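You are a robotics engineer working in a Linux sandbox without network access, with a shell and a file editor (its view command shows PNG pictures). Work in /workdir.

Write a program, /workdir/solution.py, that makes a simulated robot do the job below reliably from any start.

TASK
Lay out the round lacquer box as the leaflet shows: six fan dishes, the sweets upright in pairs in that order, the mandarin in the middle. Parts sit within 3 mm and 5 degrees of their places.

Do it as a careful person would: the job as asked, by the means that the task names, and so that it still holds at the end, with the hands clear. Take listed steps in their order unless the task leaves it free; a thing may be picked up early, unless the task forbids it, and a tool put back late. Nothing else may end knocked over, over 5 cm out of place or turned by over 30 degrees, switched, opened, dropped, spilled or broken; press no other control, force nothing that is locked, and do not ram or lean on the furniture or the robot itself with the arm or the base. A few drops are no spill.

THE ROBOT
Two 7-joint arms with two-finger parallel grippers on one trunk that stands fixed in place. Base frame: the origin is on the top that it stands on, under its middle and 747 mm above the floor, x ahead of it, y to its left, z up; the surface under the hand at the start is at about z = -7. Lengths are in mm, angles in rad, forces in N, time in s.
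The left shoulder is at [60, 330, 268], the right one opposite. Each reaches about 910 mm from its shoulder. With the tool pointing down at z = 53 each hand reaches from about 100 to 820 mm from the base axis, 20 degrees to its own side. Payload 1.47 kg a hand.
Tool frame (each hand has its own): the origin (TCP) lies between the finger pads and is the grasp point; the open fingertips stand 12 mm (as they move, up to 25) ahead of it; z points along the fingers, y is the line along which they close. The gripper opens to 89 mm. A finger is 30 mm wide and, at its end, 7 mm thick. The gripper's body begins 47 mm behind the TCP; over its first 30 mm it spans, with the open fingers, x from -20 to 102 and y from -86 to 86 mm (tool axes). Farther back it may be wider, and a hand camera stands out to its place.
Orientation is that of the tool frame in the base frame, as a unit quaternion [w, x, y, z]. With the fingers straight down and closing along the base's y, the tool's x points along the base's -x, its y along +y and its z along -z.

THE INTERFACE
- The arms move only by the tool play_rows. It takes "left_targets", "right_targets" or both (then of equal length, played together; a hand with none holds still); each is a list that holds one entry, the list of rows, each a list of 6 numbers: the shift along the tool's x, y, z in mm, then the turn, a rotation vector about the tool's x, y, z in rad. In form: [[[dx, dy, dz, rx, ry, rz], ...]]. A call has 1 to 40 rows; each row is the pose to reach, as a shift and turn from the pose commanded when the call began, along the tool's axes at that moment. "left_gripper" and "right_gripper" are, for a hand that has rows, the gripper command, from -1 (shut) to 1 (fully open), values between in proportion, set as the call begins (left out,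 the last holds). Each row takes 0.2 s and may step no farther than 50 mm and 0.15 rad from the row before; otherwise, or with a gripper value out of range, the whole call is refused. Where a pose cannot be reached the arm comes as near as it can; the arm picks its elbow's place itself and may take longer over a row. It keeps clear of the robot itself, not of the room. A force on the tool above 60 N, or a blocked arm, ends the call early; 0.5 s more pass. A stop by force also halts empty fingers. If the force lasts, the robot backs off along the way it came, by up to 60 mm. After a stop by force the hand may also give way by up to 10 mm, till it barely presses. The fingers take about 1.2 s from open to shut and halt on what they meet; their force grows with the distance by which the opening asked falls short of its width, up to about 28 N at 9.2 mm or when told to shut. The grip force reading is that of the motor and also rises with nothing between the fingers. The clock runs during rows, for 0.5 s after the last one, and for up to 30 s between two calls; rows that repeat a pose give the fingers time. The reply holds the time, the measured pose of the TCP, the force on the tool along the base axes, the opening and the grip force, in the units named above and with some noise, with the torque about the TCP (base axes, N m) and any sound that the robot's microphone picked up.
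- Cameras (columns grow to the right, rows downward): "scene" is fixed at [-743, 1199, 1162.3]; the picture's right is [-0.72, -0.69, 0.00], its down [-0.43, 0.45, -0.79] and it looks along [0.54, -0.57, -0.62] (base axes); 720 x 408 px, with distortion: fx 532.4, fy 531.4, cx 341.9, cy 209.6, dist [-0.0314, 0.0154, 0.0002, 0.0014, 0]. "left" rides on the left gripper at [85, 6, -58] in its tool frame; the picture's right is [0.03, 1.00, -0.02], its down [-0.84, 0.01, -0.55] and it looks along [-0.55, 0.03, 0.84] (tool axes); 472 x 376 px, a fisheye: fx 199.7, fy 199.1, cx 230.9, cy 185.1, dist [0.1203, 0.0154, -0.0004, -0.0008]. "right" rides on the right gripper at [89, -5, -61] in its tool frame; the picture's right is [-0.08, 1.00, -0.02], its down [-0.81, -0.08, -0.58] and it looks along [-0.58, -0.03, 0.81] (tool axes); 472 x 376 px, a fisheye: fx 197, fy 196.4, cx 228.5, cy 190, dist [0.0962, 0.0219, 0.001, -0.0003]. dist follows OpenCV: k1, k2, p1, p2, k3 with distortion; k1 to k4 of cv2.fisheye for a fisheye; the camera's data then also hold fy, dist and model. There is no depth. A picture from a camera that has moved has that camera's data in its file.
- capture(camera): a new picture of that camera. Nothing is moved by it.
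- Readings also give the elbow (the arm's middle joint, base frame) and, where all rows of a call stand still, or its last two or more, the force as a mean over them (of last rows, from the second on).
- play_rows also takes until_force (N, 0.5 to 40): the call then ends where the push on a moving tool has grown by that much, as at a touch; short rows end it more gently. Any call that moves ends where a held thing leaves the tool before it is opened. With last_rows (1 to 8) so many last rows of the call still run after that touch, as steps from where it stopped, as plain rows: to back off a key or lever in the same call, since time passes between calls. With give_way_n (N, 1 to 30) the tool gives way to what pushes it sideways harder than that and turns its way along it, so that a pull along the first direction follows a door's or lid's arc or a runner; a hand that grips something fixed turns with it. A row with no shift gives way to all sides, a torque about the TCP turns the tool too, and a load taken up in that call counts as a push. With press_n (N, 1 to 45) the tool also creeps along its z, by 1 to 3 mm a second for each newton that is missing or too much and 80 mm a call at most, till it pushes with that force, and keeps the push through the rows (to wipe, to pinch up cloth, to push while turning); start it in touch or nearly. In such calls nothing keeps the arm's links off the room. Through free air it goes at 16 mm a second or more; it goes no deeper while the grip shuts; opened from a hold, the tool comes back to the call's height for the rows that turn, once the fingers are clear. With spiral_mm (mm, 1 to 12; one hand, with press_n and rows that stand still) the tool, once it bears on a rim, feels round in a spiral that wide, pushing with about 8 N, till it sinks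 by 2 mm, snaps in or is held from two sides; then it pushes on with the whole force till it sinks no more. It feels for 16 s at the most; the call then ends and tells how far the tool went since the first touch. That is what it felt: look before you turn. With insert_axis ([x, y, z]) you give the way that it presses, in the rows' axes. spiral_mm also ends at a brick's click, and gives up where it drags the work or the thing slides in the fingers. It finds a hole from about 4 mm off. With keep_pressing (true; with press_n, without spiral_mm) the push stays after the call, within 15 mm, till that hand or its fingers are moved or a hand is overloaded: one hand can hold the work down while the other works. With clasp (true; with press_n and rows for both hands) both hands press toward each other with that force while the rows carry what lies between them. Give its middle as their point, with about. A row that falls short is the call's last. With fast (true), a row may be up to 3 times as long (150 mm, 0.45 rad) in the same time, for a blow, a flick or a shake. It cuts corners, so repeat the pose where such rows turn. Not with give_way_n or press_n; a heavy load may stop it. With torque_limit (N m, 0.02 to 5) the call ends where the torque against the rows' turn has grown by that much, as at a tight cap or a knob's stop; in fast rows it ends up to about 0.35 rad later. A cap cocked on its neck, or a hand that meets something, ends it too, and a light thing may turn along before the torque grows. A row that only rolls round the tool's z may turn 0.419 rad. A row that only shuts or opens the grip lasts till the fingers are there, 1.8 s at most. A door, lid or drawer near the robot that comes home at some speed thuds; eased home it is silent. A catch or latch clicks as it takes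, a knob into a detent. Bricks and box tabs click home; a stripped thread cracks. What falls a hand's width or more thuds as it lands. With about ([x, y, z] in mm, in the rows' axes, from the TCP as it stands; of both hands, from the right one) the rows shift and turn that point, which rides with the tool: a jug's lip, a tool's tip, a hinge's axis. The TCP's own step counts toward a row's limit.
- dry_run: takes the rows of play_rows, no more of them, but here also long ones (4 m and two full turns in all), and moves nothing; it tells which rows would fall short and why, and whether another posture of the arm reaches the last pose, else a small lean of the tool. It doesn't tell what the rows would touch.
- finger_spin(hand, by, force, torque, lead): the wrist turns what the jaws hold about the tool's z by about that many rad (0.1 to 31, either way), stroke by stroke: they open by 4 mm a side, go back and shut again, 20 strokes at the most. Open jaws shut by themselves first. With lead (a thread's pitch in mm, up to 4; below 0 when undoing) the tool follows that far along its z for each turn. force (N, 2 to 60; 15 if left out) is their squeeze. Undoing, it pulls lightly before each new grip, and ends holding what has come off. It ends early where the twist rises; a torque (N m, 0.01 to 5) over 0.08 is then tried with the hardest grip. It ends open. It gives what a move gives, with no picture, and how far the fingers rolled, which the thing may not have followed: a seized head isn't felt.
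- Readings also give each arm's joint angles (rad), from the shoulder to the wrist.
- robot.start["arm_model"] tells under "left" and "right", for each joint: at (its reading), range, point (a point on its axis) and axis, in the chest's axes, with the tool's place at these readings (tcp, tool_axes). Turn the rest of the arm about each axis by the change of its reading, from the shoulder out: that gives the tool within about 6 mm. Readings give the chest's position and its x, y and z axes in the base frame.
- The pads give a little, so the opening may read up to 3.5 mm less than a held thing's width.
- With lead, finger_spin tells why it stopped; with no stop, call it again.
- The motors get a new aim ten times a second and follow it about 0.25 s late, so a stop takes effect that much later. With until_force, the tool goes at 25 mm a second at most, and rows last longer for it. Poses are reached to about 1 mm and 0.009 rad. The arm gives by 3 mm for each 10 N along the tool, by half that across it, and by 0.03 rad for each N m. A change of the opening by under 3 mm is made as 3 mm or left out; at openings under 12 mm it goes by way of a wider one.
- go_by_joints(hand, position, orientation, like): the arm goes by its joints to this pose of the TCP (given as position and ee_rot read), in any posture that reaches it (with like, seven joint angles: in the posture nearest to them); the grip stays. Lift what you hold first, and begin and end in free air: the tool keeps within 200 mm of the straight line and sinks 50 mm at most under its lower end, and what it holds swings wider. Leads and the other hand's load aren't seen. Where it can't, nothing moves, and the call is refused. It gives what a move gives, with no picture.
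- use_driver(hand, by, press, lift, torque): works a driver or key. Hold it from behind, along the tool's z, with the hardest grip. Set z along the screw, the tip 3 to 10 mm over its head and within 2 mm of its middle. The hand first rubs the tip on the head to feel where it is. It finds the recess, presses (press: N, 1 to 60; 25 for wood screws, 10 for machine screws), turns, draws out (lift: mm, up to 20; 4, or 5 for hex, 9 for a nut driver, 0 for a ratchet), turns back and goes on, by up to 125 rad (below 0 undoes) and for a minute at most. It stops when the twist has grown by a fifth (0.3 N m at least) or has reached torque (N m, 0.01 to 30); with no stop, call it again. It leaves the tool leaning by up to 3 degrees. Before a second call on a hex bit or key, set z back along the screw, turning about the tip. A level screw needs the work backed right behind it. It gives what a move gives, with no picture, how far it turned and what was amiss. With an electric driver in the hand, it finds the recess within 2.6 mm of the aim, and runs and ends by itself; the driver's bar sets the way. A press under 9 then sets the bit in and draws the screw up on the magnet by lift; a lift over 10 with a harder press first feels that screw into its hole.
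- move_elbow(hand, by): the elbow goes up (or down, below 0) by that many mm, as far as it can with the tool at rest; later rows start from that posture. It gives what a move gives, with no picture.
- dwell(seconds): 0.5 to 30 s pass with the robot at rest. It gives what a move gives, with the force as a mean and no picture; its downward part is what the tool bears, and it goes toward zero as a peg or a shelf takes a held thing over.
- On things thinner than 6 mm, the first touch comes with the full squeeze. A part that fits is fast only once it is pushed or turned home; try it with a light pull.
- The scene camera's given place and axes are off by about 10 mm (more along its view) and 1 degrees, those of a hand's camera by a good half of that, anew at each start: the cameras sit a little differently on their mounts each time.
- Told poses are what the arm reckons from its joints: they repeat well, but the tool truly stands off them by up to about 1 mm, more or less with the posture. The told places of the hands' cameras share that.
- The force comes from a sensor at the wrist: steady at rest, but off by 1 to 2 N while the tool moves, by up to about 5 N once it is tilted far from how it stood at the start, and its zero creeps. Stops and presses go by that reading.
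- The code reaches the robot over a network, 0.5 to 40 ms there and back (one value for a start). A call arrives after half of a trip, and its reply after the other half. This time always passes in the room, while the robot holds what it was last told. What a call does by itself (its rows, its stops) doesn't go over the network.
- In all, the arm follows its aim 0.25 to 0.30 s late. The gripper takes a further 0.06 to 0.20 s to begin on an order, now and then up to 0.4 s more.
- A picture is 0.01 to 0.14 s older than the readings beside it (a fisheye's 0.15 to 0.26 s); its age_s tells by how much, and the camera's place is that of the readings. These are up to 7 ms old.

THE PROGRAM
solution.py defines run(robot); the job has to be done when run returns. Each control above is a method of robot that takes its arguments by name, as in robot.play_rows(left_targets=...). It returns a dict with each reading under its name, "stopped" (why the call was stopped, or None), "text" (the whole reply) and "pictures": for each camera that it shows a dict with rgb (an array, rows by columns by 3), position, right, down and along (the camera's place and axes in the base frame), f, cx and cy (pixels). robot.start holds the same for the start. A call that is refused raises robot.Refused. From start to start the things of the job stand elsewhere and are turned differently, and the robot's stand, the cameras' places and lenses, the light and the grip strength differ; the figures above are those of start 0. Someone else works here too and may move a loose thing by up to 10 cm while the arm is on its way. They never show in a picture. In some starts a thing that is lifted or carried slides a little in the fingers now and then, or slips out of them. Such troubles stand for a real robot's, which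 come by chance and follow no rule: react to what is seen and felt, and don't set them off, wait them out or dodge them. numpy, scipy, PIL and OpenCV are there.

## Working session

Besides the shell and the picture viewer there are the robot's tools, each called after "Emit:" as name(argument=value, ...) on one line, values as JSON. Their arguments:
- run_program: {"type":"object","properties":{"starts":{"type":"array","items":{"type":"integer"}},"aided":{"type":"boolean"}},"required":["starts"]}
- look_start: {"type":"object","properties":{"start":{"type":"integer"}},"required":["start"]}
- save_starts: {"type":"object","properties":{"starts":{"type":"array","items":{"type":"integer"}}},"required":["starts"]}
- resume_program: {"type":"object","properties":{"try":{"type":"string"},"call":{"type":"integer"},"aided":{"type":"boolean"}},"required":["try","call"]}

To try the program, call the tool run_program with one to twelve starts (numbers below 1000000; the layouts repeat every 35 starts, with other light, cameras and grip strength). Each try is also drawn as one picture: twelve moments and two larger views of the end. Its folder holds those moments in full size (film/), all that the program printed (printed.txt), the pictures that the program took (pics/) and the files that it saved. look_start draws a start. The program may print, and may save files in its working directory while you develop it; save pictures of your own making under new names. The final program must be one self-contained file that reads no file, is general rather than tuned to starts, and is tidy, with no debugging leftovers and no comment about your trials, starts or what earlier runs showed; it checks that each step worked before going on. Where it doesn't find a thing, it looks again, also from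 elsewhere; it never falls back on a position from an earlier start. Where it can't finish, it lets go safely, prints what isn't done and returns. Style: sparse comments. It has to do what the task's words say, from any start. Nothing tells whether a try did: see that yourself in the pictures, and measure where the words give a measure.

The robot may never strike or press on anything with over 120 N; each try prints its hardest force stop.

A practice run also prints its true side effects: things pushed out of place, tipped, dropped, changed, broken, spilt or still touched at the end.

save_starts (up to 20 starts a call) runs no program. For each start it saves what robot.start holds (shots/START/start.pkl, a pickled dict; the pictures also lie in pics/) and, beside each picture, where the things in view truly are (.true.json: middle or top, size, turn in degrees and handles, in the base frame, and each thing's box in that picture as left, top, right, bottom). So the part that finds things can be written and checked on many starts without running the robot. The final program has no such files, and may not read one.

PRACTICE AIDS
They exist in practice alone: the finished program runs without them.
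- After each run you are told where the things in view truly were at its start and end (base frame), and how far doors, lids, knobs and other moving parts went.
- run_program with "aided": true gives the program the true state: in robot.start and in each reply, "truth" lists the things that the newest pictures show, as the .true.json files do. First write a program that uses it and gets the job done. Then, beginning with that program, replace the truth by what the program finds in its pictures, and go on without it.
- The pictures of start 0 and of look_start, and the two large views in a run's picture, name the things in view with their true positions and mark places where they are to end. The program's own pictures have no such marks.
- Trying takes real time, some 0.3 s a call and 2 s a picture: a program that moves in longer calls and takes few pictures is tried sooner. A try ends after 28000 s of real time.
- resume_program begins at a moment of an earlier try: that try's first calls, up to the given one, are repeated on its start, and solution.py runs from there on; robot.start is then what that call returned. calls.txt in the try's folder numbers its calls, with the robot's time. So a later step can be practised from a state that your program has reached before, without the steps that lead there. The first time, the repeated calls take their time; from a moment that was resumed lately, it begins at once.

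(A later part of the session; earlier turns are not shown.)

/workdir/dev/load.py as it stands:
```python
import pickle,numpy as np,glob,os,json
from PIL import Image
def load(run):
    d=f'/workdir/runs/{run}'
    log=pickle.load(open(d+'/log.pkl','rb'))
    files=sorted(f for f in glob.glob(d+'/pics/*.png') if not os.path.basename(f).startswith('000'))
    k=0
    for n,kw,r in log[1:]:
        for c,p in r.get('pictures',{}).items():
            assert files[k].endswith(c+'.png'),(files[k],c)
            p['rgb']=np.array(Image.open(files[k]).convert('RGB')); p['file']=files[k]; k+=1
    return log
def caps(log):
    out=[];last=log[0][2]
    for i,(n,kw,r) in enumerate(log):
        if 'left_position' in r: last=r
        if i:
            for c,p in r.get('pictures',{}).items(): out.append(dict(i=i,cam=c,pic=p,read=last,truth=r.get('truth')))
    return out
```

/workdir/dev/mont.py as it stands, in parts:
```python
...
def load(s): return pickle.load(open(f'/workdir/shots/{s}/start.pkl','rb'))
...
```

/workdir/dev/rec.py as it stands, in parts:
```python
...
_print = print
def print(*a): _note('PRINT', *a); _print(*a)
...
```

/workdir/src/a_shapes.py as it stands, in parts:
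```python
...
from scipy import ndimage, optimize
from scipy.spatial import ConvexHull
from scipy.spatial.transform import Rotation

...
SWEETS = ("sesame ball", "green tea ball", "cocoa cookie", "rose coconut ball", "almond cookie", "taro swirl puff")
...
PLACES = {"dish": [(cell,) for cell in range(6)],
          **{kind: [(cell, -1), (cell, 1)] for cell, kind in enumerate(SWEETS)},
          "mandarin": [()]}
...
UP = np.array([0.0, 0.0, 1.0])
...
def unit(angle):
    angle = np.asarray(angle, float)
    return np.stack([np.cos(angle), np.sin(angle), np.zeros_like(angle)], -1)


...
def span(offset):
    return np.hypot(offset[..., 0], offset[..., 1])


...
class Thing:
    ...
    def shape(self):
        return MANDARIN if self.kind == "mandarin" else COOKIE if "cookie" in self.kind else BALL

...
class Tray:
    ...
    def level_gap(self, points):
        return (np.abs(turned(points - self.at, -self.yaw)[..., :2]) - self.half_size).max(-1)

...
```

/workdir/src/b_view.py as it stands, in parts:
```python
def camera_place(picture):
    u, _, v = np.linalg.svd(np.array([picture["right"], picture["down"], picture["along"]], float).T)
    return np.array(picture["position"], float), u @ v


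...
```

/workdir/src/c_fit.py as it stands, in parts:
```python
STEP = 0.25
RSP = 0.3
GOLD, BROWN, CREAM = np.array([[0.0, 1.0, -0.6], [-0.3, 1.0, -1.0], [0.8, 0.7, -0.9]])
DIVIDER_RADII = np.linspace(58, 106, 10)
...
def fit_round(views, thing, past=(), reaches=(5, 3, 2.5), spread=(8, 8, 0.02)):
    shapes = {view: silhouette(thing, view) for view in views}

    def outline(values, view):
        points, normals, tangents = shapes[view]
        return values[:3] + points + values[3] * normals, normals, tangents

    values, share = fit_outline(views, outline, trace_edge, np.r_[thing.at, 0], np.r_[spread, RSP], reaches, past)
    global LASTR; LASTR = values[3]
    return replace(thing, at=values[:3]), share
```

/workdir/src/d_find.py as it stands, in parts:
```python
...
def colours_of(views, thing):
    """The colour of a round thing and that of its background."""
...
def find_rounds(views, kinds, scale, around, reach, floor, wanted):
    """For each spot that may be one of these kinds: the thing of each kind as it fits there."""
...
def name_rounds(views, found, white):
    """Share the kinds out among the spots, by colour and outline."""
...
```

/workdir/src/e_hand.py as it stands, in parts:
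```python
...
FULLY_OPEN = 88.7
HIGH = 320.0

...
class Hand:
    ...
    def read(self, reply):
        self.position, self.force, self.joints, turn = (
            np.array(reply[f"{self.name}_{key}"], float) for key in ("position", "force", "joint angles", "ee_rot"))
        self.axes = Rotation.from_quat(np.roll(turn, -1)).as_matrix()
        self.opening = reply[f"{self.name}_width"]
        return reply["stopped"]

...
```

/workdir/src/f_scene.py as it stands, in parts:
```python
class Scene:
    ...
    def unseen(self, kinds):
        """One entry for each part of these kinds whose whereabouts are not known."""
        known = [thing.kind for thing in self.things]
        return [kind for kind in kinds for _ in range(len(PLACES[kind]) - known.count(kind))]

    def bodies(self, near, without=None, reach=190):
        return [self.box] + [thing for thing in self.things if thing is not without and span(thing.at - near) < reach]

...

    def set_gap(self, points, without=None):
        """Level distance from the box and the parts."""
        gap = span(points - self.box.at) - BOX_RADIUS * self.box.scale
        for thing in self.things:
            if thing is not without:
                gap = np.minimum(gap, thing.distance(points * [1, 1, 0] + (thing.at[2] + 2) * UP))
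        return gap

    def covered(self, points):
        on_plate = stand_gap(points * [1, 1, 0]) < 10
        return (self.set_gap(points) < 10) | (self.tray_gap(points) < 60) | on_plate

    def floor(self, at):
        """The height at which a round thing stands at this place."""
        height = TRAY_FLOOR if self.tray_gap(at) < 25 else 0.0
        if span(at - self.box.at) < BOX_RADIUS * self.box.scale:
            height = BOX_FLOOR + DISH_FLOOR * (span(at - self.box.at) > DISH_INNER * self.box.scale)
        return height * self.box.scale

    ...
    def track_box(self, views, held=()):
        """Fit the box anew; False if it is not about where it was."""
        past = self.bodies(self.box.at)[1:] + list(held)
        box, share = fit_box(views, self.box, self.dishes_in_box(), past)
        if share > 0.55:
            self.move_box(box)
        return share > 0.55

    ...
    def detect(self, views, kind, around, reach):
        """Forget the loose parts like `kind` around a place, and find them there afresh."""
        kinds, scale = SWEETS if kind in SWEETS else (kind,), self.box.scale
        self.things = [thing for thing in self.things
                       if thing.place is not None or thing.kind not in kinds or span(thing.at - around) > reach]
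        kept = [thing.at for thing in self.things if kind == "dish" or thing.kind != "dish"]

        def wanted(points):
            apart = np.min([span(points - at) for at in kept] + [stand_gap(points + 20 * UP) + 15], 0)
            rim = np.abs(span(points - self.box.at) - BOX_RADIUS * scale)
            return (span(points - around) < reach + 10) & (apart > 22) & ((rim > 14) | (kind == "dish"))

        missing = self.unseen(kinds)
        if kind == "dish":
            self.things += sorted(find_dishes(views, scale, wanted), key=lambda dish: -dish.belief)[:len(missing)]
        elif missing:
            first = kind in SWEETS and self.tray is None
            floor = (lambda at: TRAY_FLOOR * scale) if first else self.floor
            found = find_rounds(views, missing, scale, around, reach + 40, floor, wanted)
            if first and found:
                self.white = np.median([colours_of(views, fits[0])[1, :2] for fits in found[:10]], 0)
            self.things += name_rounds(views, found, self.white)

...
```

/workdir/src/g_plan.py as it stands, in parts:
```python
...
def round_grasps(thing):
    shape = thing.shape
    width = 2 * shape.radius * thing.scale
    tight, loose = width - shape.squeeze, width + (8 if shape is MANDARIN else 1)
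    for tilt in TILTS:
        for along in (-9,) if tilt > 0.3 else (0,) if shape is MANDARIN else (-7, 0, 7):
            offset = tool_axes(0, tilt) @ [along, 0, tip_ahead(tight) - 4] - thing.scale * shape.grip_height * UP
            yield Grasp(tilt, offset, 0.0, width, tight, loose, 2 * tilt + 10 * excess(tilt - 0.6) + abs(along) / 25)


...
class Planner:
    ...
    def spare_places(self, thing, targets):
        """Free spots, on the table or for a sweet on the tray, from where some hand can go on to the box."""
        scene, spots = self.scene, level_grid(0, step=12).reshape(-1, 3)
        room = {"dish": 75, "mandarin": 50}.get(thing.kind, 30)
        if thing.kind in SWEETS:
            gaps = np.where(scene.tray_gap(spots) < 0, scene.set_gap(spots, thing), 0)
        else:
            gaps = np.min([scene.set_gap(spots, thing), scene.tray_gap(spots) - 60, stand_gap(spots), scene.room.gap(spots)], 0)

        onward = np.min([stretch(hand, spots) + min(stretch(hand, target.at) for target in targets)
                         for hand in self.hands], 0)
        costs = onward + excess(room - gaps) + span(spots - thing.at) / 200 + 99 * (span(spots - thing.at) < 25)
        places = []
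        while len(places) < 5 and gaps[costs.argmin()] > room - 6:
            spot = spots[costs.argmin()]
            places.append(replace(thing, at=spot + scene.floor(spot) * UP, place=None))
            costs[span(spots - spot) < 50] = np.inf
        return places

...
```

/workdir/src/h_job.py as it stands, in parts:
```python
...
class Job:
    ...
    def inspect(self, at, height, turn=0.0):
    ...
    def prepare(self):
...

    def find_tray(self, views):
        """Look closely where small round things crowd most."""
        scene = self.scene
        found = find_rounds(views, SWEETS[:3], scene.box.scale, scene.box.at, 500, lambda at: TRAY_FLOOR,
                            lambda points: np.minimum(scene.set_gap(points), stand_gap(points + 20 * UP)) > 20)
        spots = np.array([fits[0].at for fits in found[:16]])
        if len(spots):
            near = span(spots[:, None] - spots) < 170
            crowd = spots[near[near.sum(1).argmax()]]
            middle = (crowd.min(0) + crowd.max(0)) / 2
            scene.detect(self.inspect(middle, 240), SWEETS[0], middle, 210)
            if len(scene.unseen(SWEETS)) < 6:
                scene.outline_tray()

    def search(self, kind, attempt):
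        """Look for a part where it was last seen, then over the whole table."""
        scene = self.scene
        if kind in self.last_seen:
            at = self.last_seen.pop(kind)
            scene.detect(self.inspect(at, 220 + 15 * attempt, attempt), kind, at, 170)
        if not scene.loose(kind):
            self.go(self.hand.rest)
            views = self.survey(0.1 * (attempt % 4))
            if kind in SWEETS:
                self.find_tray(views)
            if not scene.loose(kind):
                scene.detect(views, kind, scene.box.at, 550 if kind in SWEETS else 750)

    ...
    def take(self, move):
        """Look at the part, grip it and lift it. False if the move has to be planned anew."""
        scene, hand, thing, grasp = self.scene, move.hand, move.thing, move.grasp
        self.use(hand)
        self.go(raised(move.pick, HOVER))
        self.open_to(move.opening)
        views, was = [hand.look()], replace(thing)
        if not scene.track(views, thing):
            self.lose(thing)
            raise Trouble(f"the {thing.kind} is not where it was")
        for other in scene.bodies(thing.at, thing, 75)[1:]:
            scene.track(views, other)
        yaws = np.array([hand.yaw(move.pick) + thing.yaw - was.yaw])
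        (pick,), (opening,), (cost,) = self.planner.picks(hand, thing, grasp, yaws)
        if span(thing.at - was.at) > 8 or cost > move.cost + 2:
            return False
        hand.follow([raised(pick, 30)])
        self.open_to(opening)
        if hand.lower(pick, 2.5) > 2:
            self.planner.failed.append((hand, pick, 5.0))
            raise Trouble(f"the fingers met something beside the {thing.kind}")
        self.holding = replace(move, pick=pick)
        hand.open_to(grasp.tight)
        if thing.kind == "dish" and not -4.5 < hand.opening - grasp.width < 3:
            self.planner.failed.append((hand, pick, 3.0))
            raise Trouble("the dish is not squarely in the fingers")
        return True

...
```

View /workdir/tmp/b.png

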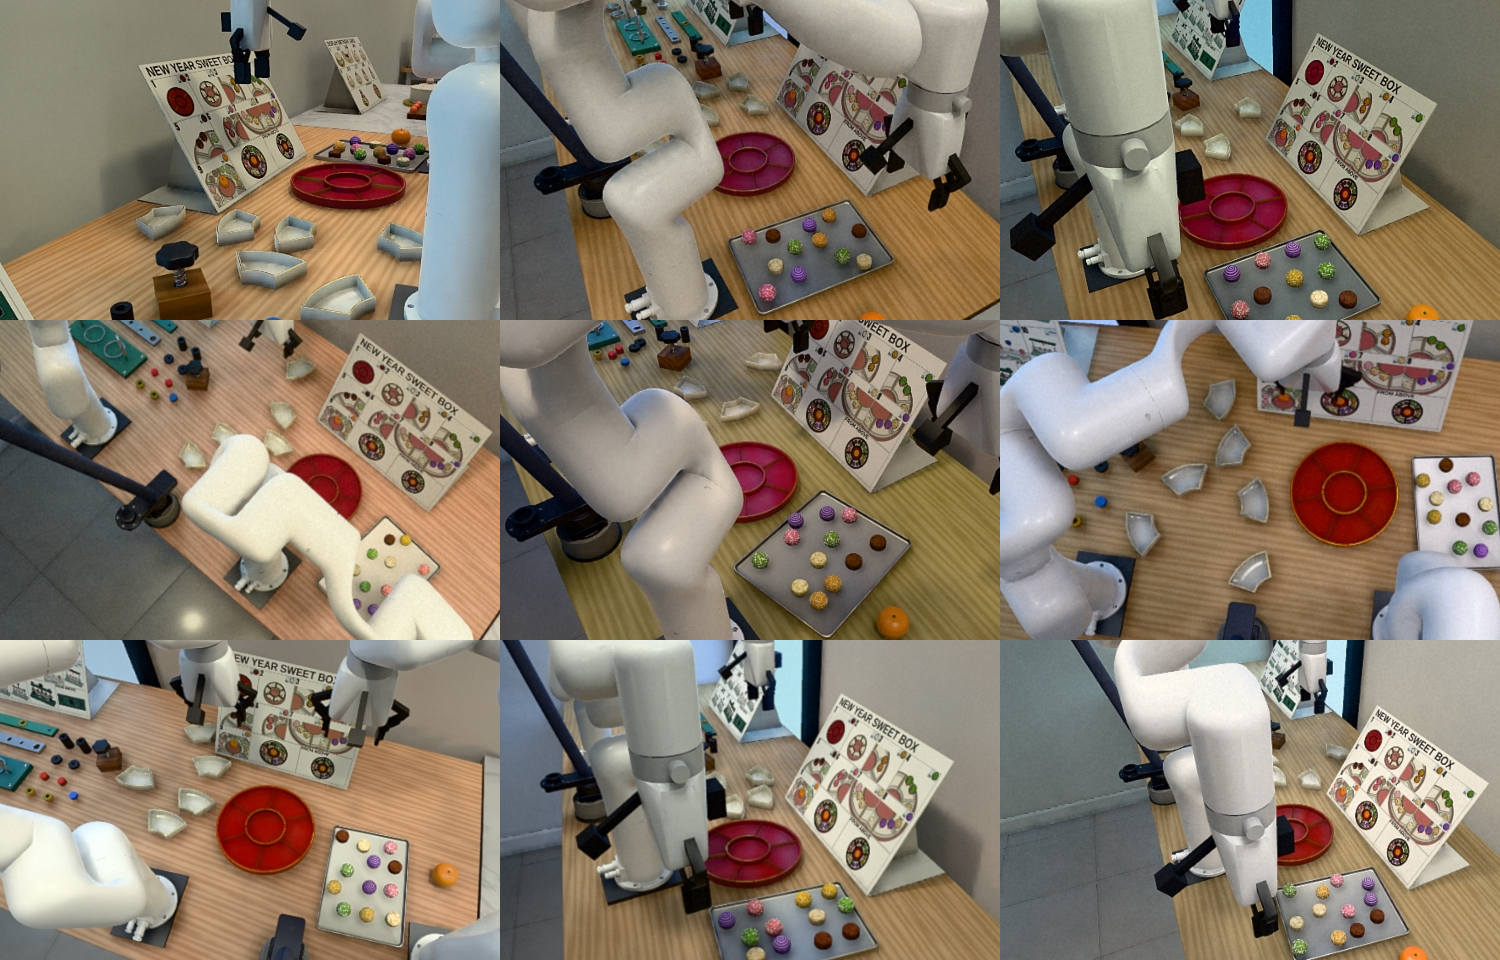

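```bash
cd /workdir && cat > tmp/a.py <<'E'
exec(open('/workdir/dev/off.py').read())
import json
def go(s,px):
    st=pickle.load(open(f'/workdir/shots/{s}/start.pkl','rb')); p=st['pictures']['scene']; pos,A=camera_place(p)
    K=np.array([[p['f'],0,p['cx']],[0,p['fy'],p['cy']],[0,0,1]])
    T=json.load(open(f'/workdir/shots/{s}/pics/000_scene.true.json'))['things']; b=[t for t in T if 'lacq' in t['name']][0]; z=b['foot_top_z'][0]
    def pts(v):
        x,y,yaw,w,l,a=v; up=l*(np.cos(a)*unit(yaw)+np.sin(a)*UP); c=np.array([x,y,z]); h=w/2*unit(yaw+np.pi/2)
        return np.array([c+h,c-h,c+h+up,c-h+up])
    def f(v): return (cv2.projectPoints((pts(v)-pos)@A,np.zeros(3),np.zeros(3),K,np.array(p['dist']))[0][:,0]-px).ravel()
    r=optimize.least_squares(f,[500,0,0,420,297,1.1]); print(s,r.x,np.degrees(r.x[[2,5]]),'top',pts(r.x)[2,2]-z,'res',np.abs(r.fun).max(),'box',b['centre'],b['size'])
go(3,np.array([(326,162),(422,253),(379,53),(497,124)]))
go(1,np.array([(218+60,213+20),(305+60,156+20),(137+60,65+20),(262+60,52+20)]))
go(13,np.array([(1275-940,773-620),(1393-940,841-620),(1327-940,680-620),(1456-940,730-620)]))
go(11,np.array([(786-440,797-620),(872-440,894-620),(840-440,692-620),(951-440,757-620)]))
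go(5,np.array([(318+60,422-300),(441+60,509-300),(360+60,334-300),(490+60,425-300)]))
E
python tmp/a.py
```

```text
3 [ 504.9  -253.17    0.05  433.92  312.92    1.05] [ 2.89 60.37] top 272.0074961087218 res 1.8370275506522091 box [293.0, -293.0, 8.0] [244.0, 244.0, 19.0]
1 [ 502.71 -118.1    -0.1   468.22  319.94    1.07] [-5.74 61.42] top 280.9611718292872 res 3.6907752903294977 box [287.0, -109.0, 7.0] [255.0, 255.0, 20.0]
13 [ 446.44 -203.51    0.36  481.27  345.13    0.83] [20.88 47.47] top 254.32182343476182 res 1.5103528326534104 box [276.0, -326.0, 8.0] [234.0, 234.0, 19.0]
11 [ 453.32 -421.73   -0.04  426.96  314.44    1.08] [-2.54 61.72] top 276.9214651486727 res 0.9421935603395468 box [296.0, -356.0, 1.0] [251.0, 251.0, 20.0]
5 [ 507.49 -352.41    0.01  420.93  290.74    1.03] [ 0.4  59.12] top 249.52327324066908 res 5.11703553564837 box [328.0, -308.0, -1.0] [226.0, 226.0, 18.0]
```

```bash
cd /workdir && python - <<'E'
import re
def sub(f,a,b,n=1):
    s=open(f).read(); assert a in s,(f,a); open(f,'w').write(s.replace(a,b) if n==0 else s.replace(a,b,n))
sub('src/c_fit.py','RSP = 0.3\n','')
sub('src/c_fit.py','np.r_[spread, RSP]','np.r_[spread, 0.3]')
sub('src/c_fit.py','    global LASTR; LASTR = values[3]\n','')
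sub('src/e_hand.py','HIGH = 320.0','HIGH = 330.0')
f='src/f_scene.py'
s=open(f).read()
a=s.index('    def bodies('); b=s.index('    def set_gap(')
s=s[:a]+'''    def parts(self, near, without=None, reach=190):
        return [thing for thing in self.things if thing is not without and span(thing.at - near) < reach]

    def bodies(self, near, without=None, reach=190):
        return [body for body in (self.box, self.tray) if body] + self.parts(near, without, reach)

    def tray_gap(self, points):
        return self.tray.level_gap(points) if self.tray else np.full(points.shape[:-1], 999.0)

'''+s[b:]
s=s.replace('(self.tray_gap(points) < 60)','(self.tray_gap(points) < 10)').replace('self.tray_gap(at) < 25','self.tray_gap(at) < 0')
a=s.index('            first = kind in SWEETS')
s=s[:a]+'''            found = find_rounds(views, missing, scale, around, reach + 40, self.floor, wanted)
            if len(missing) > 6 and found:
                self.white = np.median([colours_of(views, fits[0])[1, :2] for fits in found[:10]], 0)
            self.things += name_rounds(views, found, self.white)
'''
open(f,'w').write(s)
sub('src/a_shapes.py','from scipy.spatial import ConvexHull\n','')
sub('src/g_plan.py','width = 2 * shape.radius * thing.scale','width = shape.width * thing.scale')
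sub('src/g_plan.py','scene.tray_gap(spots) < 0, scene','scene.tray_gap(spots) < -30, scene')
sub('src/g_plan.py','scene.tray_gap(spots) - 60','scene.tray_gap(spots)')
f='src/h_job.py'
s=open(f).read()
a=s.index('    def find_tray('); b=s.index('    def search(')
s=s[:a]+'''    def find_tray(self, views):
        scene = self.scene
        scene.tray = find_tray(views, scene.box)
        if scene.tray:
            scene.detect(self.inspect(scene.tray.at, 240), SWEETS[0], scene.tray.at, 170)

'''+s[b:]
s=s.replace('scene.bodies(thing.at, thing, 75)[1:]','scene.parts(thing.at, thing, 75)')
open(f,'w').write(s)
sub('src/f_scene.py','self.bodies(self.box.at)[1:]','self.parts(self.box.at)')
E
cat > tmp/e1.py <<'E'
def _lay(s):
    s.prepare(); t=s.scene.tray; _print(t and (t.at, t.half_size), ''.join(k[0] for k in s.scene.unseen(PLACES)))
Job.lay_out=_lay
E
./mk tmp/e1.py
```

```text
1629 solution.py
```

Emit:
run_program(starts=[36,37,38,39,40,41,43,45,46,48,49,50], aided=true)

```text
start 36: the program ran to its end; ended at 143 s after 66 calls; force stops 0; side effects: none; picture: runs/016_start36/film.png
truly, at the start (base frame, mm): round lacquer box middle [287.0, -109.0, 7.0], turned -91.0 degrees; fan dish middle [140.0, 151.0, 8.0], turned 140.0 degrees; fan dish middle [202.0, 342.0, 8.0], turned -119.0 degrees; fan dish middle [321.0, 169.0, 8.0], turned -80.0 degrees; fan dish middle [327.0, 291.0, 8.0], turned -179.0 degrees; fan dish middle [427.0, 169.0, 8.0], turned -81.0 degrees; fan dish middle [575.0, 186.0, 8.0], turned 92.0 degrees; sesame ball middle [250.0, -357.0, 15.0], turned 77.0 degrees; sesame ball middle [366.0, -380.0, 15.0], turned 112.0 degrees; green tea ball middle [148.0, -422.0, 15.0], turned -80.0 degrees; green tea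 ball middle [298.0, -328.0, 15.0], turned 157.0 degrees; cocoa cookie middle [365.0, -321.0, 10.0], turned -64.0 degrees; cocoa cookie middle [231.0, -310.0, 10.0], turned -56.0 degrees; rose coconut ball middle [316.0, -369.0, 15.0], turned -43.0 degrees; rose coconut ball middle [171.0, -363.0, 15.0], turned 175.0 degrees; almond cookie middle [182.0, -305.0, 10.0], turned -169.0 degrees
truly, at the end (base frame, mm): round lacquer box middle [287.0, -109.0, 7.0], turned -91.0 degrees; fan dish middle [140.0, 151.0, 8.0], turned 140.0 degrees; fan dish middle [202.0, 342.0, 8.0], turned -119.0 degrees; fan dish middle [321.0, 169.0, 8.0], turned -80.0 degrees; fan dish middle [327.0, 291.0, 8.0], turned -179.0 degrees; fan dish middle [427.0, 169.0, 8.0], turned -81.0 degrees; fan dish middle [575.0, 186.0, 8.0], turned 92.0 degrees; sesame ball middle [250.0, -357.0, 15.0], turned 77.0 degrees; sesame ball middle [366.0, -380.0, 15.0], turned 112.0 degrees; green tea ball middle [148.0, -422.0, 15.0], turned -80.0 degrees; green tea ball middle [298.0, -328.0, 15.0], turned 157.0 degrees; cocoa cookie middle [365.0, -321.0, 10.0], turned -64.0 degrees; cocoa cookie middle [231.0, -310.0, 10.0], turned -56.0 degrees; rose coconut ball middle [316.0, -369.0, 15.0], turned -43.0 degrees; rose coconut ball middle [171.0, -363.0, 15.0], turned 175.0 degrees; almond cookie middle [182.0, -305.0, 10.0], turned -169.0 degrees
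None dssggccrraatt
calls 67 pics 18 real 105 s, robot 100 s

start 37: the program ran to its end; ended at 228 s after 108 calls; force stops 0; side effects: none; picture: runs/016_start37/film.png
truly, at the start (base frame, mm): round lacquer box middle [323.0, -45.0, 8.0], turned 167.0 degrees; fan dish middle [130.0, 130.0, 9.0], turned -49.0 degrees; fan dish middle [212.0, 312.0, 9.0], turned -126.0 degrees; fan dish middle [301.0, 186.0, 9.0], turned -85.0 degrees; fan dish middle [346.0, 313.0, 9.0], turned -66.0 degrees; fan dish middle [437.0, 166.0, 9.0], turned -81.0 degrees; fan dish middle [452.0, 305.0, 9.0], turned -102.0 degrees; sesame ball middle [340.0, -343.0, 15.0], turned 69.0 degrees; sesame ball middle [393.0, -296.0, 15.0], turned 69.0 degrees; green tea ball middle [289.0, -333.0, 15.0], turned -120.0 degrees; green tea ball middle [358.0, -399.0, 15.0], turned -163.0 degrees; cocoa cookie middle [267.0, -283.0, 11.0], turned -110.0 degrees; cocoa cookie middle [425.0, -360.0, 11.0], turned -75.0 degrees; rose coconut ball middle [223.0, -264.0, 15.0], turned -23.0 degrees; rose coconut ball middle [196.0, -400.0, 15.0], turned -35.0 degrees; almond cookie middle [237.0, -353.0, 11.0], turned 64.0 degrees
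truly, at the end (base frame, mm): round lacquer box middle [270.0, -116.0, 8.0], turned 167.0 degrees; fan dish middle [130.0, 130.0, 9.0], turned -49.0 degrees; fan dish middle [212.0, 312.0, 9.0], turned -126.0 degrees; fan dish middle [301.0, 186.0, 9.0], turned -85.0 degrees; fan dish middle [346.0, 313.0, 9.0], turned -66.0 degrees; fan dish middle [437.0, 166.0, 9.0], turned -81.0 degrees; fan dish middle [452.0, 305.0, 9.0], turned -102.0 degrees; sesame ball middle [340.0, -343.0, 15.0], turned 69.0 degrees; sesame ball middle [393.0, -296.0, 15.0], turned 69.0 degrees; green tea ball middle [289.0, -333.0, 15.0], turned -120.0 degrees; green tea ball middle [358.0, -399.0, 15.0], turned -163.0 degrees; cocoa cookie middle [267.0, -283.0, 11.0], turned -110.0 degrees; cocoa cookie middle [425.0, -360.0, 11.0], turned -75.0 degrees; rose coconut ball middle [223.0, -264.0, 15.0], turned -23.0 degrees; rose coconut ball middle [196.0, -400.0, 15.0], turned -35.0 degrees; almond cookie middle [237.0, -353.0, 11.0], turned 64.0 degrees
Looking again: the box was not felt where it was seen
(array([ 313.4, -352.5,    0. ]), array([140.5,  97.5])) 
calls 109 pics 32 real 155 s, robot 148 s

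start 38: the program ran to its end; ended at 167 s after 76 calls; force stops 0; side effects: none; picture: runs/016_start38/film.png
truly, at the start (base frame, mm): round lacquer box middle [293.0, -293.0, 8.0], turned -96.0 degrees; fan dish middle [219.0, -77.0, 10.0], turned 107.0 degrees; fan dish middle [185.0, 82.0, 10.0], turned 154.0 degrees; fan dish middle [65.0, -151.0, 10.0], turned 116.0 degrees; fan dish middle [314.0, 95.0, 10.0], turned -86.0 degrees; fan dish middle [347.0, -44.0, 10.0], turned -104.0 degrees; fan dish middle [499.0, 119.0, 10.0], turned -92.0 degrees; sesame ball middle [323.0, -540.0, 16.0], turned -81.0 degrees; sesame ball middle [274.0, -633.0, 16.0], turned 7.0 degrees; green tea ball middle [416.0, -477.0, 16.0], turned -2.0 degrees; green tea ball middle [385.0, -549.0, 16.0], turned 6.0 degrees; cocoa cookie middle [254.0, -547.0, 11.0], turned -70.0 degrees; cocoa cookie middle [388.0, -623.0, 11.0], turned 103.0 degrees; rose coconut ball middle [204.0, -563.0, 16.0], turned -144.0 degrees; rose coconut ball middle [287.0, -472.0, 16.0], turned 151.0 degrees; almond cookie middle [206.0, -608.0, 11.0], turned -37.0 degrees
truly, at the end (base frame, mm): round lacquer box middle [294.0, -293.0, 8.0], turned -96.0 degrees; fan dish middle [219.0, -77.0, 10.0], turned 107.0 degrees; fan dish middle [185.0, 82.0, 10.0], turned 154.0 degrees; fan dish middle [65.0, -151.0, 10.0], turned 116.0 degrees; fan dish middle [314.0, 95.0, 10.0], turned -86.0 degrees; fan dish middle [347.0, -44.0, 10.0], turned -104.0 degrees; fan dish middle [499.0, 119.0, 10.0], turned -92.0 degrees; sesame ball middle [323.0, -540.0, 16.0], turned -81.0 degrees; sesame ball middle [274.0, -633.0, 16.0], turned 7.0 degrees; green tea ball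 middle [416.0, -477.0, 16.0], turned -2.0 degrees; green tea ball middle [385.0, -549.0, 16.0], turned 6.0 degrees; cocoa cookie middle [254.0, -547.0, 11.0], turned -70.0 degrees; cocoa cookie middle [388.0, -623.0, 11.0], turned 103.0 degrees; rose coconut ball middle [204.0, -563.0, 16.0], turned -144.0 degrees; rose coconut ball middle [287.0, -472.0, 16.0], turned 151.0 degrees; almond cookie middle [206.0, -608.0, 11.0], turned -37.0 degrees
(array([ 307.5, -549. ,    0. ]), array([134.5, 113. ])) d
calls 77 pics 20 real 113 s, robot 107 s

start 39: the program ran to its end; ended at 163 s after 74 calls; force stops 0; side effects: none; picture: runs/016_start39/film.png
truly, at the start (base frame, mm): round lacquer box middle [353.0, 191.0, 1.0], turned -86.0 degrees; fan dish middle [119.0, 209.0, 3.0], turned -63.0 degrees; fan dish middle [217.0, 511.0, 3.0], turned -114.0 degrees; fan dish middle [312.0, 419.0, 3.0], turned -82.0 degrees; fan dish middle [317.0, 566.0, 3.0], turned -103.0 degrees; fan dish middle [452.0, 431.0, 3.0], turned 158.0 degrees; fan dish middle [462.0, 536.0, 3.0], turned -106.0 degrees; sesame ball middle [114.0, -120.0, 9.0], turned 69.0 degrees; sesame ball middle [125.0, -68.0, 9.0], turned -82.0 degrees; green tea ball middle [200.0, -162.0, 9.0], turned 57.0 degrees; green tea ball middle [171.0, -115.0, 9.0], turned 178.0 degrees; cocoa cookie middle [302.0, -11.0, 4.0], turned 163.0 degrees; cocoa cookie middle [146.0, -155.0, 4.0], turned 146.0 degrees; rose coconut ball middle [334.0, -70.0, 9.0], turned 38.0 degrees; rose coconut ball middle [279.0, -142.0, 9.0], turned 98.0 degrees; almond cookie middle [241.0, -24.0, 4.0], turned 0.0 degrees
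truly, at the end (base frame, mm): round lacquer box middle [353.0, 191.0, 1.0], turned -86.0 degrees; fan dish middle [119.0, 209.0, 3.0], turned -63.0 degrees; fan dish middle [217.0, 511.0, 3.0], turned -114.0 degrees; fan dish middle [312.0, 419.0, 3.0], turned -82.0 degrees; fan dish middle [317.0, 566.0, 3.0], turned -103.0 degrees; fan dish middle [452.0, 431.0, 3.0], turned 158.0 degrees; fan dish middle [462.0, 536.0, 3.0], turned -106.0 degrees; sesame ball middle [114.0, -120.0, 9.0], turned 69.0 degrees; sesame ball middle [125.0, -68.0, 9.0], turned -82.0 degrees; green tea ball middle [200.0, -162.0, 9.0], turned 57.0 degrees; green tea ball middle [171.0, -115.0, 9.0], turned 178.0 degrees; cocoa cookie middle [302.0, -11.0, 4.0], turned 163.0 degrees; cocoa cookie middle [146.0, -155.0, 4.0], turned 146.0 degrees; rose coconut ball middle [334.0, -70.0, 9.0], turned 38.0 degrees; rose coconut ball middle [279.0, -142.0, 9.0], turned 98.0 degrees; almond cookie middle [241.0, -24.0, 4.0], turned 0.0 degrees
(array([ 230.1, -105.6,    0. ]), array([145., 106.])) d
calls 75 pics 20 real 116 s, robot 110 s

start 40: the program ran to its end; ended at 146 s after 66 calls; force stops 0; side effects: none; picture: runs/016_start40/film.png
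truly, at the start (base frame, mm): round lacquer box middle [328.0, -308.0, -1.0], turned -94.0 degrees; fan dish middle [164.0, -119.0, 1.0], turned 17.0 degrees; fan dish middle [169.0, 42.0, 1.0], turned -105.0 degrees; fan dish middle [355.0, -118.0, 1.0], turned -93.0 degrees; fan dish middle [278.0, 12.0, 1.0], turned -94.0 degrees; fan dish middle [446.0, -69.0, 1.0], turned 66.0 degrees; fan dish middle [597.0, 0.0, 1.0], turned 157.0 degrees; sesame ball middle [252.0, -637.0, 7.0], turned -56.0 degrees; sesame ball middle [361.0, -571.0, 7.0], turned -100.0 degrees; green tea ball middle [191.0, -565.0, 7.0], turned -169.0 degrees; green tea ball middle [273.0, -526.0, 7.0], turned 12.0 degrees; cocoa cookie middle [336.0, -538.0, 2.0], turned 179.0 degrees; cocoa cookie middle [156.0, -496.0, 2.0], turned 130.0 degrees; rose coconut ball middle [327.0, -657.0, 7.0], turned 18.0 degrees; rose coconut ball middle [219.0, -614.0, 7.0], turned 105.0 degrees; almond cookie middle [287.0, -576.0, 2.0], turned 43.0 degrees
truly, at the end (base frame, mm): round lacquer box middle [328.0, -308.0, -1.0], turned -94.0 degrees; fan dish middle [164.0, -119.0, 1.0], turned 17.0 degrees; fan dish middle [169.0, 42.0, 1.0], turned -105.0 degrees; fan dish middle [355.0, -118.0, 1.0], turned -93.0 degrees; fan dish middle [278.0, 12.0, 1.0], turned -94.0 degrees; fan dish middle [446.0, -69.0, 1.0], turned 66.0 degrees; fan dish middle [597.0, 0.0, 1.0], turned 157.0 degrees; sesame ball middle [252.0, -637.0, 7.0], turned -56.0 degrees; sesame ball middle [361.0, -571.0, 7.0], turned -100.0 degrees; green tea ball middle [191.0, -565.0, 7.0], turned -169.0 degrees; green tea ball middle [273.0, -526.0, 7.0], turned 12.0 degrees; cocoa cookie middle [336.0, -538.0, 2.0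], turned 179.0 degrees; cocoa cookie middle [156.0, -496.0, 2.0], turned 130.0 degrees; rose coconut ball middle [327.0, -657.0, 7.0], turned 18.0 degrees; rose coconut ball middle [219.0, -614.0, 7.0], turned 105.0 degrees; almond cookie middle [287.0, -576.0, 2.0], turned 43.0 degrees
(array([ 240.7, -574.1,    0. ]), array([138.5, 104.5])) 
calls 67 pics 20 real 106 s, robot 101 s

start 41: the program ran to its end; ended at 154 s after 72 calls; force stops 0; side effects: none; picture: runs/016_start41/film.png
truly, at the start (base frame, mm): round lacquer box middle [308.0, -42.0, 6.0], turned -87.0 degrees; fan dish middle [136.0, 105.0, 7.0], turned 104.0 degrees; fan dish middle [232.0, 269.0, 7.0], turned 46.0 degrees; fan dish middle [286.0, 162.0, 7.0], turned -22.0 degrees; fan dish middle [370.0, 315.0, 7.0], turned -84.0 degrees; fan dish middle [424.0, 170.0, 7.0], turned 172.0 degrees; fan dish middle [593.0, 309.0, 7.0], turned 134.0 degrees; sesame ball middle [293.0, -355.0, 13.0], turned -130.0 degrees; sesame ball middle [254.0, -367.0, 13.0], turned -161.0 degrees; green tea ball middle [221.0, -240.0, 13.0], turned -95.0 degrees; green tea ball middle [352.0, -278.0, 13.0], turned -148.0 degrees; cocoa cookie middle [354.0, -339.0, 8.0], turned -25.0 degrees; cocoa cookie middle [417.0, -333.0, 8.0], turned 20.0 degrees; rose coconut ball middle [416.0, -253.0, 13.0], turned -81.0 degrees; rose coconut ball middle [297.0, -231.0, 13.0], turned -154.0 degrees; almond cookie middle [245.0, -327.0, 8.0], turned -118.0 degrees
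truly, at the end (base frame, mm): round lacquer box middle [308.0, -42.0, 6.0], turned -87.0 degrees; fan dish middle [136.0, 105.0, 7.0], turned 104.0 degrees; fan dish middle [232.0, 269.0, 7.0], turned 46.0 degrees; fan dish middle [286.0, 162.0, 7.0], turned -22.0 degrees; fan dish middle [370.0, 315.0, 7.0], turned -84.0 degrees; fan dish middle [424.0, 170.0, 7.0], turned 172.0 degrees; fan dish middle [593.0, 309.0, 7.0], turned 134.0 degrees; sesame ball middle [293.0, -355.0, 13.0], turned -130.0 degrees; sesame ball middle [254.0, -367.0, 13.0], turned -161.0 degrees; green tea ball middle [221.0, -240.0, 13.0], turned -95.0 degrees; green tea ball middle [352.0, -278.0, 13.0], turned -148.0 degrees; cocoa cookie middle [354.0, -339.0, 8.0], turned -25.0 degrees; cocoa cookie middle [417.0, -333.0, 8.0], turned 20.0 degrees; rose coconut ball middle [416.0, -253.0, 13.0], turned -81.0 degrees; rose coconut ball middle [297.0, -231.0, 13.0], turned -154.0 degrees; almond cookie middle [245.0, -327.0, 8.0], turned -118.0 degrees
(array([ 322.9, -295.7,    0. ]), array([129. , 110.5])) 
calls 73 pics 20 real 111 s, robot 105 s

start 43: the program ran to its end; ended at 172 s after 79 calls; force stops 0; side effects: none; picture: runs/016_start43/film.png
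truly, at the start (base frame, mm): round lacquer box middle [345.0, -173.0, 0.0], turned -104.0 degrees; fan dish middle [141.0, 1.0, 2.0], turned -41.0 degrees; fan dish middle [203.0, 257.0, 2.0], turned 31.0 degrees; fan dish middle [299.0, 24.0, 2.0], turned -162.0 degrees; fan dish middle [330.0, 183.0, 2.0], turned -65.0 degrees; fan dish middle [416.0, 89.0, 2.0], turned -16.0 degrees; fan dish middle [536.0, 142.0, 2.0], turned 172.0 degrees; sesame ball middle [396.0, -346.0, 8.0], turned -159.0 degrees; sesame ball middle [316.0, -377.0, 8.0], turned 149.0 degrees; green tea ball middle [254.0, -440.0, 8.0], turned -112.0 degrees; green tea ball middle [307.0, -503.0, 8.0], turned 34.0 degrees; cocoa cookie middle [318.0, -442.0, 3.0], turned 76.0 degrees; cocoa cookie middle [440.0, -397.0, 3.0], turned -112.0 degrees; rose coconut ball middle [391.0, -418.0, 8.0], turned -56.0 degrees; rose coconut ball middle [414.0, -459.0, 8.0], turned -131.0 degrees; almond cookie middle [360.0, -491.0, 3.0], turned -131.0 degrees
truly, at the end (base frame, mm): round lacquer box middle [345.0, -173.0, 0.0], turned -104.0 degrees; fan dish middle [141.0, 1.0, 2.0], turned -41.0 degrees; fan dish middle [203.0, 257.0, 2.0], turned 31.0 degrees; fan dish middle [299.0, 24.0, 2.0], turned -162.0 degrees; fan dish middle [330.0, 183.0, 2.0], turned -65.0 degrees; fan dish middle [416.0, 89.0, 2.0], turned -16.0 degrees; fan dish middle [536.0, 142.0, 2.0], turned 172.0 degrees; sesame ball middle [396.0, -346.0, 8.0], turned -159.0 degrees; sesame ball middle [316.0, -377.0, 8.0], turned 149.0 degrees; green tea ball middle [254.0, -440.0, 8.0], turned -112.0 degrees; green tea ball middle [307.0, -503.0, 8.0], turned 34.0 degrees; cocoa cookie middle [318.0, -442.0, 3.0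], turned 76.0 degrees; cocoa cookie middle [440.0, -397.0, 3.0], turned -112.0 degrees; rose coconut ball middle [391.0, -418.0, 8.0], turned -56.0 degrees; rose coconut ball middle [414.0, -459.0, 8.0], turned -131.0 degrees; almond cookie middle [360.0, -491.0, 3.0], turned -131.0 degrees
(array([ 336.8, -430.2,    0. ]), array([133.,  99.])) 
calls 80 pics 20 real 121 s, robot 115 s

start 45: the program ran to its end; ended at 163 s after 74 calls; force stops 0; side effects: none; picture: runs/016_start45/film.png
truly, at the start (base frame, mm): round lacquer box middle [307.0, 112.0, 2.0], turned -89.0 degrees; fan dish middle [260.0, 371.0, 3.0], turned -99.0 degrees; fan dish middle [97.0, 448.0, 3.0], turned -19.0 degrees; fan dish middle [338.0, 317.0, 3.0], turned -101.0 degrees; fan dish middle [384.0, 500.0, 3.0], turned 91.0 degrees; fan dish middle [463.0, 309.0, 3.0], turned -85.0 degrees; fan dish middle [581.0, 372.0, 3.0], turned -73.0 degrees; sesame ball middle [184.0, -82.0, 10.0], turned -150.0 degrees; sesame ball middle [135.0, -164.0, 10.0], turned 169.0 degrees; green tea ball middle [136.0, -110.0, 10.0], turned 94.0 degrees; green tea ball middle [232.0, -106.0, 10.0], turned -14.0 degrees; cocoa cookie middle [266.0, -221.0, 4.0], turned -98.0 degrees; cocoa cookie middle [323.0, -85.0, 4.0], turned -159.0 degrees; rose coconut ball middle [203.0, -215.0, 10.0], turned -113.0 degrees; rose coconut ball middle [315.0, -206.0, 10.0], turned 125.0 degrees; almond cookie middle [137.0, -224.0, 4.0], turned -93.0 degrees
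truly, at the end (base frame, mm): round lacquer box middle [307.0, 112.0, 2.0], turned -89.0 degrees; fan dish middle [260.0, 371.0, 3.0], turned -99.0 degrees; fan dish middle [97.0, 448.0, 3.0], turned -19.0 degrees; fan dish middle [338.0, 317.0, 3.0], turned -101.0 degrees; fan dish middle [384.0, 500.0, 3.0], turned 91.0 degrees; fan dish middle [463.0, 309.0, 3.0], turned -85.0 degrees; fan dish middle [581.0, 372.0, 3.0], turned -73.0 degrees; sesame ball middle [184.0, -82.0, 10.0], turned -150.0 degrees; sesame ball middle [135.0, -164.0, 10.0], turned 169.0 degrees; green tea ball middle [136.0, -110.0, 10.0], turned 94.0 degrees; green tea ball middle [232.0, -106.0, 10.0], turned -14.0 degrees; cocoa cookie middle [266.0, -221.0, 4.0], turned -98.0 degrees; cocoa cookie middle [323.0, -85.0, 4.0], turned -159.0 degrees; rose coconut ball middle [203.0, -215.0, 10.0], turned -113.0 degrees; rose coconut ball middle [315.0, -206.0, 10.0], turned 125.0 degrees; almond cookie middle [137.0, -224.0, 4.0], turned -93.0 degrees
(array([ 217. , -151.5,    0. ]), array([137. , 100.5])) dd
calls 75 pics 20 real 110 s, robot 104 s

start 46: the program ran to its end; ended at 195 s after 92 calls; force stops 0; side effects: none; picture: runs/016_start46/film.png
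truly, at the start (base frame, mm): round lacquer box middle [296.0, -356.0, 1.0], turned -99.0 degrees; fan dish middle [210.0, -89.0, 3.0], turned -19.0 degrees; fan dish middle [88.0, 100.0, 3.0], turned 178.0 degrees; fan dish middle [330.0, -157.0, 3.0], turned -104.0 degrees; fan dish middle [334.0, -3.0, 3.0], turned -94.0 degrees; fan dish middle [422.0, -140.0, 3.0], turned -108.0 degrees; fan dish middle [468.0, -26.0, 3.0], turned -86.0 degrees; sesame ball middle [327.0, -568.0, 9.0], turned -163.0 degrees; sesame ball middle [387.0, -570.0, 9.0], turned 127.0 degrees; green tea ball middle [192.0, -615.0, 9.0], turned 90.0 degrees; green tea ball middle [394.0, -621.0, 9.0], turned 97.0 degrees; cocoa cookie middle [309.0, -678.0, 4.0], turned -108.0 degrees; cocoa cookie middle [368.0, -682.0, 4.0], turned -167.0 degrees; rose coconut ball middle [231.0, -547.0, 9.0], turned 18.0 degrees; rose coconut ball middle [240.0, -612.0, 9.0], turned 113.0 degrees; almond cookie middle [329.0, -620.0, 4.0], turned -51.0 degrees
truly, at the end (base frame, mm): round lacquer box middle [336.0, -390.0, 1.0], turned -99.0 degrees; fan dish middle [210.0, -89.0, 3.0], turned -19.0 degrees; fan dish middle [88.0, 100.0, 3.0], turned 178.0 degrees; fan dish middle [330.0, -157.0, 3.0], turned -104.0 degrees; fan dish middle [334.0, -3.0, 3.0], turned -94.0 degrees; fan dish middle [422.0, -140.0, 3.0], turned -108.0 degrees; fan dish middle [468.0, -26.0, 3.0], turned -86.0 degrees; sesame ball middle [327.0, -568.0, 9.0], turned -163.0 degrees; sesame ball middle [387.0, -570.0, 9.0], turned 127.0 degrees; green tea ball middle [192.0, -615.0, 9.0], turned 90.0 degrees; green tea ball middle [394.0, -621.0, 9.0], turned 97.0 degrees; cocoa cookie middle [309.0, -678.0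, 4.0], turned -108.0 degrees; cocoa cookie middle [368.0, -682.0, 4.0], turned -167.0 degrees; rose coconut ball middle [231.0, -547.0, 9.0], turned 18.0 degrees; rose coconut ball middle [240.0, -612.0, 9.0], turned 113.0 degrees; almond cookie middle [329.0, -620.0, 4.0], turned -51.0 degrees
Looking again: the box was not felt where it was seen
(array([ 274.2, -617.7,    0. ]), array([142.5, 100. ])) d
calls 93 pics 32 real 138 s, robot 132 s

start 48: the program ran to its end; ended at 102 s after 46 calls; force stops 0; side effects: none; picture: runs/016_start48/film.png
truly, at the start (base frame, mm): round lacquer box middle [276.0, -326.0, 8.0], turned 92.0 degrees; fan dish middle [163.0, -90.0, 10.0], turned -122.0 degrees; fan dish middle [203.0, 93.0, 10.0], turned -85.0 degrees; fan dish middle [329.0, -60.0, 10.0], turned -91.0 degrees; fan dish middle [582.0, -2.0, 10.0], turned -57.0 degrees; fan dish middle [426.0, -119.0, 10.0], turned -97.0 degrees; fan dish middle [331.0, 53.0, 10.0], turned 159.0 degrees; sesame ball middle [243.0, -673.0, 16.0], turned 68.0 degrees; sesame ball middle [265.0, -551.0, 16.0], turned -105.0 degrees; green tea ball middle [197.0, -517.0, 16.0], turned 11.0 degrees; green tea ball middle [161.0, -661.0, 16.0], turned 154.0 degrees; cocoa cookie middle [289.0, -670.0, 11.0], turned 127.0 degrees; cocoa cookie middle [346.0, -657.0, 11.0], turned -72.0 degrees; rose coconut ball middle [311.0, -533.0, 16.0], turned -25.0 degrees; rose coconut ball middle [293.0, -623.0, 16.0], turned 68.0 degrees; almond cookie middle [179.0, -604.0, 11.0], turned -11.0 degrees
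truly, at the end (base frame, mm): round lacquer box middle [276.0, -326.0, 8.0], turned 92.0 degrees; fan dish middle [163.0, -90.0, 10.0], turned -122.0 degrees; fan dish middle [203.0, 93.0, 10.0], turned -85.0 degrees; fan dish middle [329.0, -60.0, 10.0], turned -91.0 degrees; fan dish middle [582.0, -2.0, 10.0], turned -57.0 degrees; fan dish middle [426.0, -119.0, 10.0], turned -97.0 degrees; fan dish middle [331.0, 53.0, 10.0], turned 159.0 degrees; sesame ball middle [243.0, -673.0, 16.0], turned 68.0 degrees; sesame ball middle [265.0, -551.0, 16.0], turned -105.0 degrees; green tea ball middle [197.0, -517.0, 16.0], turned 11.0 degrees; green tea ball middle [161.0, -661.0, 16.0], turned 154.0 degrees; cocoa cookie middle [289.0, -670.0, 11.0], turned 127.0 degrees; cocoa cookie middle [346.0, -657.0, 11.0], turned -72.0 degrees; rose coconut ball middle [311.0, -533.0, 16.0], turned -25.0 degrees; rose coconut ball middle [293.0, -623.0, 16.0], turned 68.0 degrees; almond cookie middle [179.0, -604.0, 11.0], turned -11.0 degrees
Looking again: the arm fell short
Giving up: the arm fell short
Traceback (most recent call last):
  File "solution.py", line 1618, in run
    try: _run(rec)
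         ~~~~^^^^^
  File "solution.py", line 1557, in run
    job.go(job.hand.rest)
    ~~~~~~^^^^^^^^^^^^^^^
  File "solution.py", line 1221, in go
    hand.follow(self.planner.route(hand, hand.pose, goal, hand.opening, min(goal[2], 90)))
    ~~~~~~~~~~~^^^^^^^^^^^^^^^^^^^^^^^^^^^^^^^^^^^^^^^^^^^^^^^^^^^^^^^^^^^^^^^^^^^^^^^^^^^
  File "solution.py", line 828, in follow
    raise Trouble(stopped)
<run_path>.Trouble: the arm fell short

calls 47 pics 12 real 70 s, robot 69 s

start 49: the program ran to its end; ended at 156 s after 73 calls; force stops 0; side effects: none; picture: runs/016_start49/film.png
truly, at the start (base frame, mm): round lacquer box middle [321.0, -32.0, 7.0], turned -88.0 degrees; fan dish middle [141.0, 157.0, 9.0], turned 120.0 degrees; fan dish middle [256.0, 332.0, 9.0], turned 73.0 degrees; fan dish middle [317.0, 171.0, 9.0], turned -123.0 degrees; fan dish middle [615.0, 234.0, 9.0], turned -129.0 degrees; fan dish middle [492.0, 203.0, 9.0], turned -114.0 degrees; fan dish middle [486.0, 373.0, 9.0], turned 38.0 degrees; sesame ball middle [351.0, -279.0, 15.0], turned 172.0 degrees; sesame ball middle [263.0, -344.0, 15.0], turned 81.0 degrees; green tea ball middle [286.0, -199.0, 15.0], turned 167.0 degrees; green tea ball middle [340.0, -220.0, 15.0], turned -3.0 degrees; cocoa cookie middle [246.0, -264.0, 10.0], turned -91.0 degrees; cocoa cookie middle [442.0, -311.0, 10.0], turned -81.0 degrees; rose coconut ball middle [396.0, -197.0, 15.0], turned 115.0 degrees; rose coconut ball middle [307.0, -267.0, 15.0], turned 100.0 degrees; almond cookie middle [406.0, -274.0, 10.0], turned 129.0 degrees
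truly, at the end (base frame, mm): round lacquer box middle [321.0, -32.0, 7.0], turned -88.0 degrees; fan dish middle [141.0, 157.0, 9.0], turned 120.0 degrees; fan dish middle [256.0, 332.0, 9.0], turned 73.0 degrees; fan dish middle [317.0, 171.0, 9.0], turned -123.0 degrees; fan dish middle [615.0, 234.0, 9.0], turned -129.0 degrees; fan dish middle [492.0, 203.0, 9.0], turned -114.0 degrees; fan dish middle [486.0, 373.0, 9.0], turned 38.0 degrees; sesame ball middle [351.0, -279.0, 15.0], turned 172.0 degrees; sesame ball middle [263.0, -344.0, 15.0], turned 81.0 degrees; green tea ball middle [286.0, -199.0, 15.0], turned 167.0 degrees; green tea ball middle [340.0, -220.0, 15.0], turned -3.0 degrees; cocoa cookie middle [246.0, -264.0, 10.0], turned -91.0 degrees; cocoa cookie middle [442.0, -311.0, 10.0], turned -81.0 degrees; rose coconut ball middle [396.0, -197.0, 15.0], turned 115.0 degrees; rose coconut ball middle [307.0, -267.0, 15.0], turned 100.0 degrees; almond cookie middle [406.0, -274.0, 10.0], turned 129.0 degrees
(array([ 331.2, -277.6,    0. ]), array([134. , 105.5])) 
calls 74 pics 20 real 114 s, robot 108 s

start 50: the program ran to its end; ended at 92 s after 43 calls; force stops 0; side effects: none; picture: runs/016_start50/film.png
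truly, at the start (base frame, mm): round lacquer box middle [254.0, -395.0, 1.0], turned 168.0 degrees; fan dish middle [234.0, -180.0, 3.0], turned -83.0 degrees; fan dish middle [218.0, 2.0, 3.0], turned -89.0 degrees; fan dish middle [331.0, -201.0, 3.0], turned -96.0 degrees; fan dish middle [318.0, -5.0, 3.0], turned -89.0 degrees; fan dish middle [479.0, -205.0, 3.0], turned -97.0 degrees; fan dish middle [438.0, -4.0, 3.0], turned 64.0 degrees; sesame ball middle [368.0, -584.0, 9.0], turned 18.0 degrees; sesame ball middle [370.0, -636.0, 9.0], turned -6.0 degrees; green tea ball middle [200.0, -720.0, 9.0], turned 175.0 degrees; green tea ball middle [299.0, -581.0, 9.0], turned -42.0 degrees; cocoa cookie middle [244.0, -677.0, 4.0], turned -92.0 degrees; cocoa cookie middle [290.0, -698.0, 4.0], turned 9.0 degrees; rose coconut ball middle [274.0, -649.0, 9.0], turned -57.0 degrees; rose coconut ball middle [245.0, -583.0, 9.0], turned 155.0 degrees; almond cookie middle [154.0, -675.0, 4.0], turned 52.0 degrees
truly, at the end (base frame, mm): round lacquer box middle [254.0, -395.0, 1.0], turned 168.0 degrees; fan dish middle [234.0, -180.0, 3.0], turned -83.0 degrees; fan dish middle [218.0, 2.0, 3.0], turned -89.0 degrees; fan dish middle [331.0, -201.0, 3.0], turned -96.0 degrees; fan dish middle [318.0, -5.0, 3.0], turned -89.0 degrees; fan dish middle [479.0, -205.0, 3.0], turned -97.0 degrees; fan dish middle [438.0, -4.0, 3.0], turned 64.0 degrees; sesame ball middle [368.0, -584.0, 9.0], turned 18.0 degrees; sesame ball middle [370.0, -636.0, 9.0], turned -6.0 degrees; green tea ball middle [200.0, -720.0, 9.0], turned 175.0 degrees; green tea ball middle [299.0, -581.0, 9.0], turned -42.0 degrees; cocoa cookie middle [244.0, -677.0, 4.0], turned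 -92.0 degrees; cocoa cookie middle [290.0, -698.0, 4.0], turned 9.0 degrees; rose coconut ball middle [274.0, -649.0, 9.0], turned -57.0 degrees; rose coconut ball middle [245.0, -583.0, 9.0], turned 155.0 degrees; almond cookie middle [154.0, -675.0, 4.0], turned 52.0 degrees
Looking again: the arm fell short
Giving up: the arm fell short
Traceback (most recent call last):
  File "solution.py", line 1618, in run
    try: _run(rec)
         ~~~~^^^^^
  File "solution.py", line 1557, in run
    job.go(job.hand.rest)
    ~~~~~~^^^^^^^^^^^^^^^
  File "solution.py", line 1221, in go
    hand.follow(self.planner.route(hand, hand.pose, goal, hand.opening, min(goal[2], 90)))
    ~~~~~~~~~~~^^^^^^^^^^^^^^^^^^^^^^^^^^^^^^^^^^^^^^^^^^^^^^^^^^^^^^^^^^^^^^^^^^^^^^^^^^^
  File "solution.py", line 828, in follow
    raise Trouble(stopped)
<run_path>.Trouble: the arm fell short

calls 44 pics 12 real 65 s, robot 63 s
```

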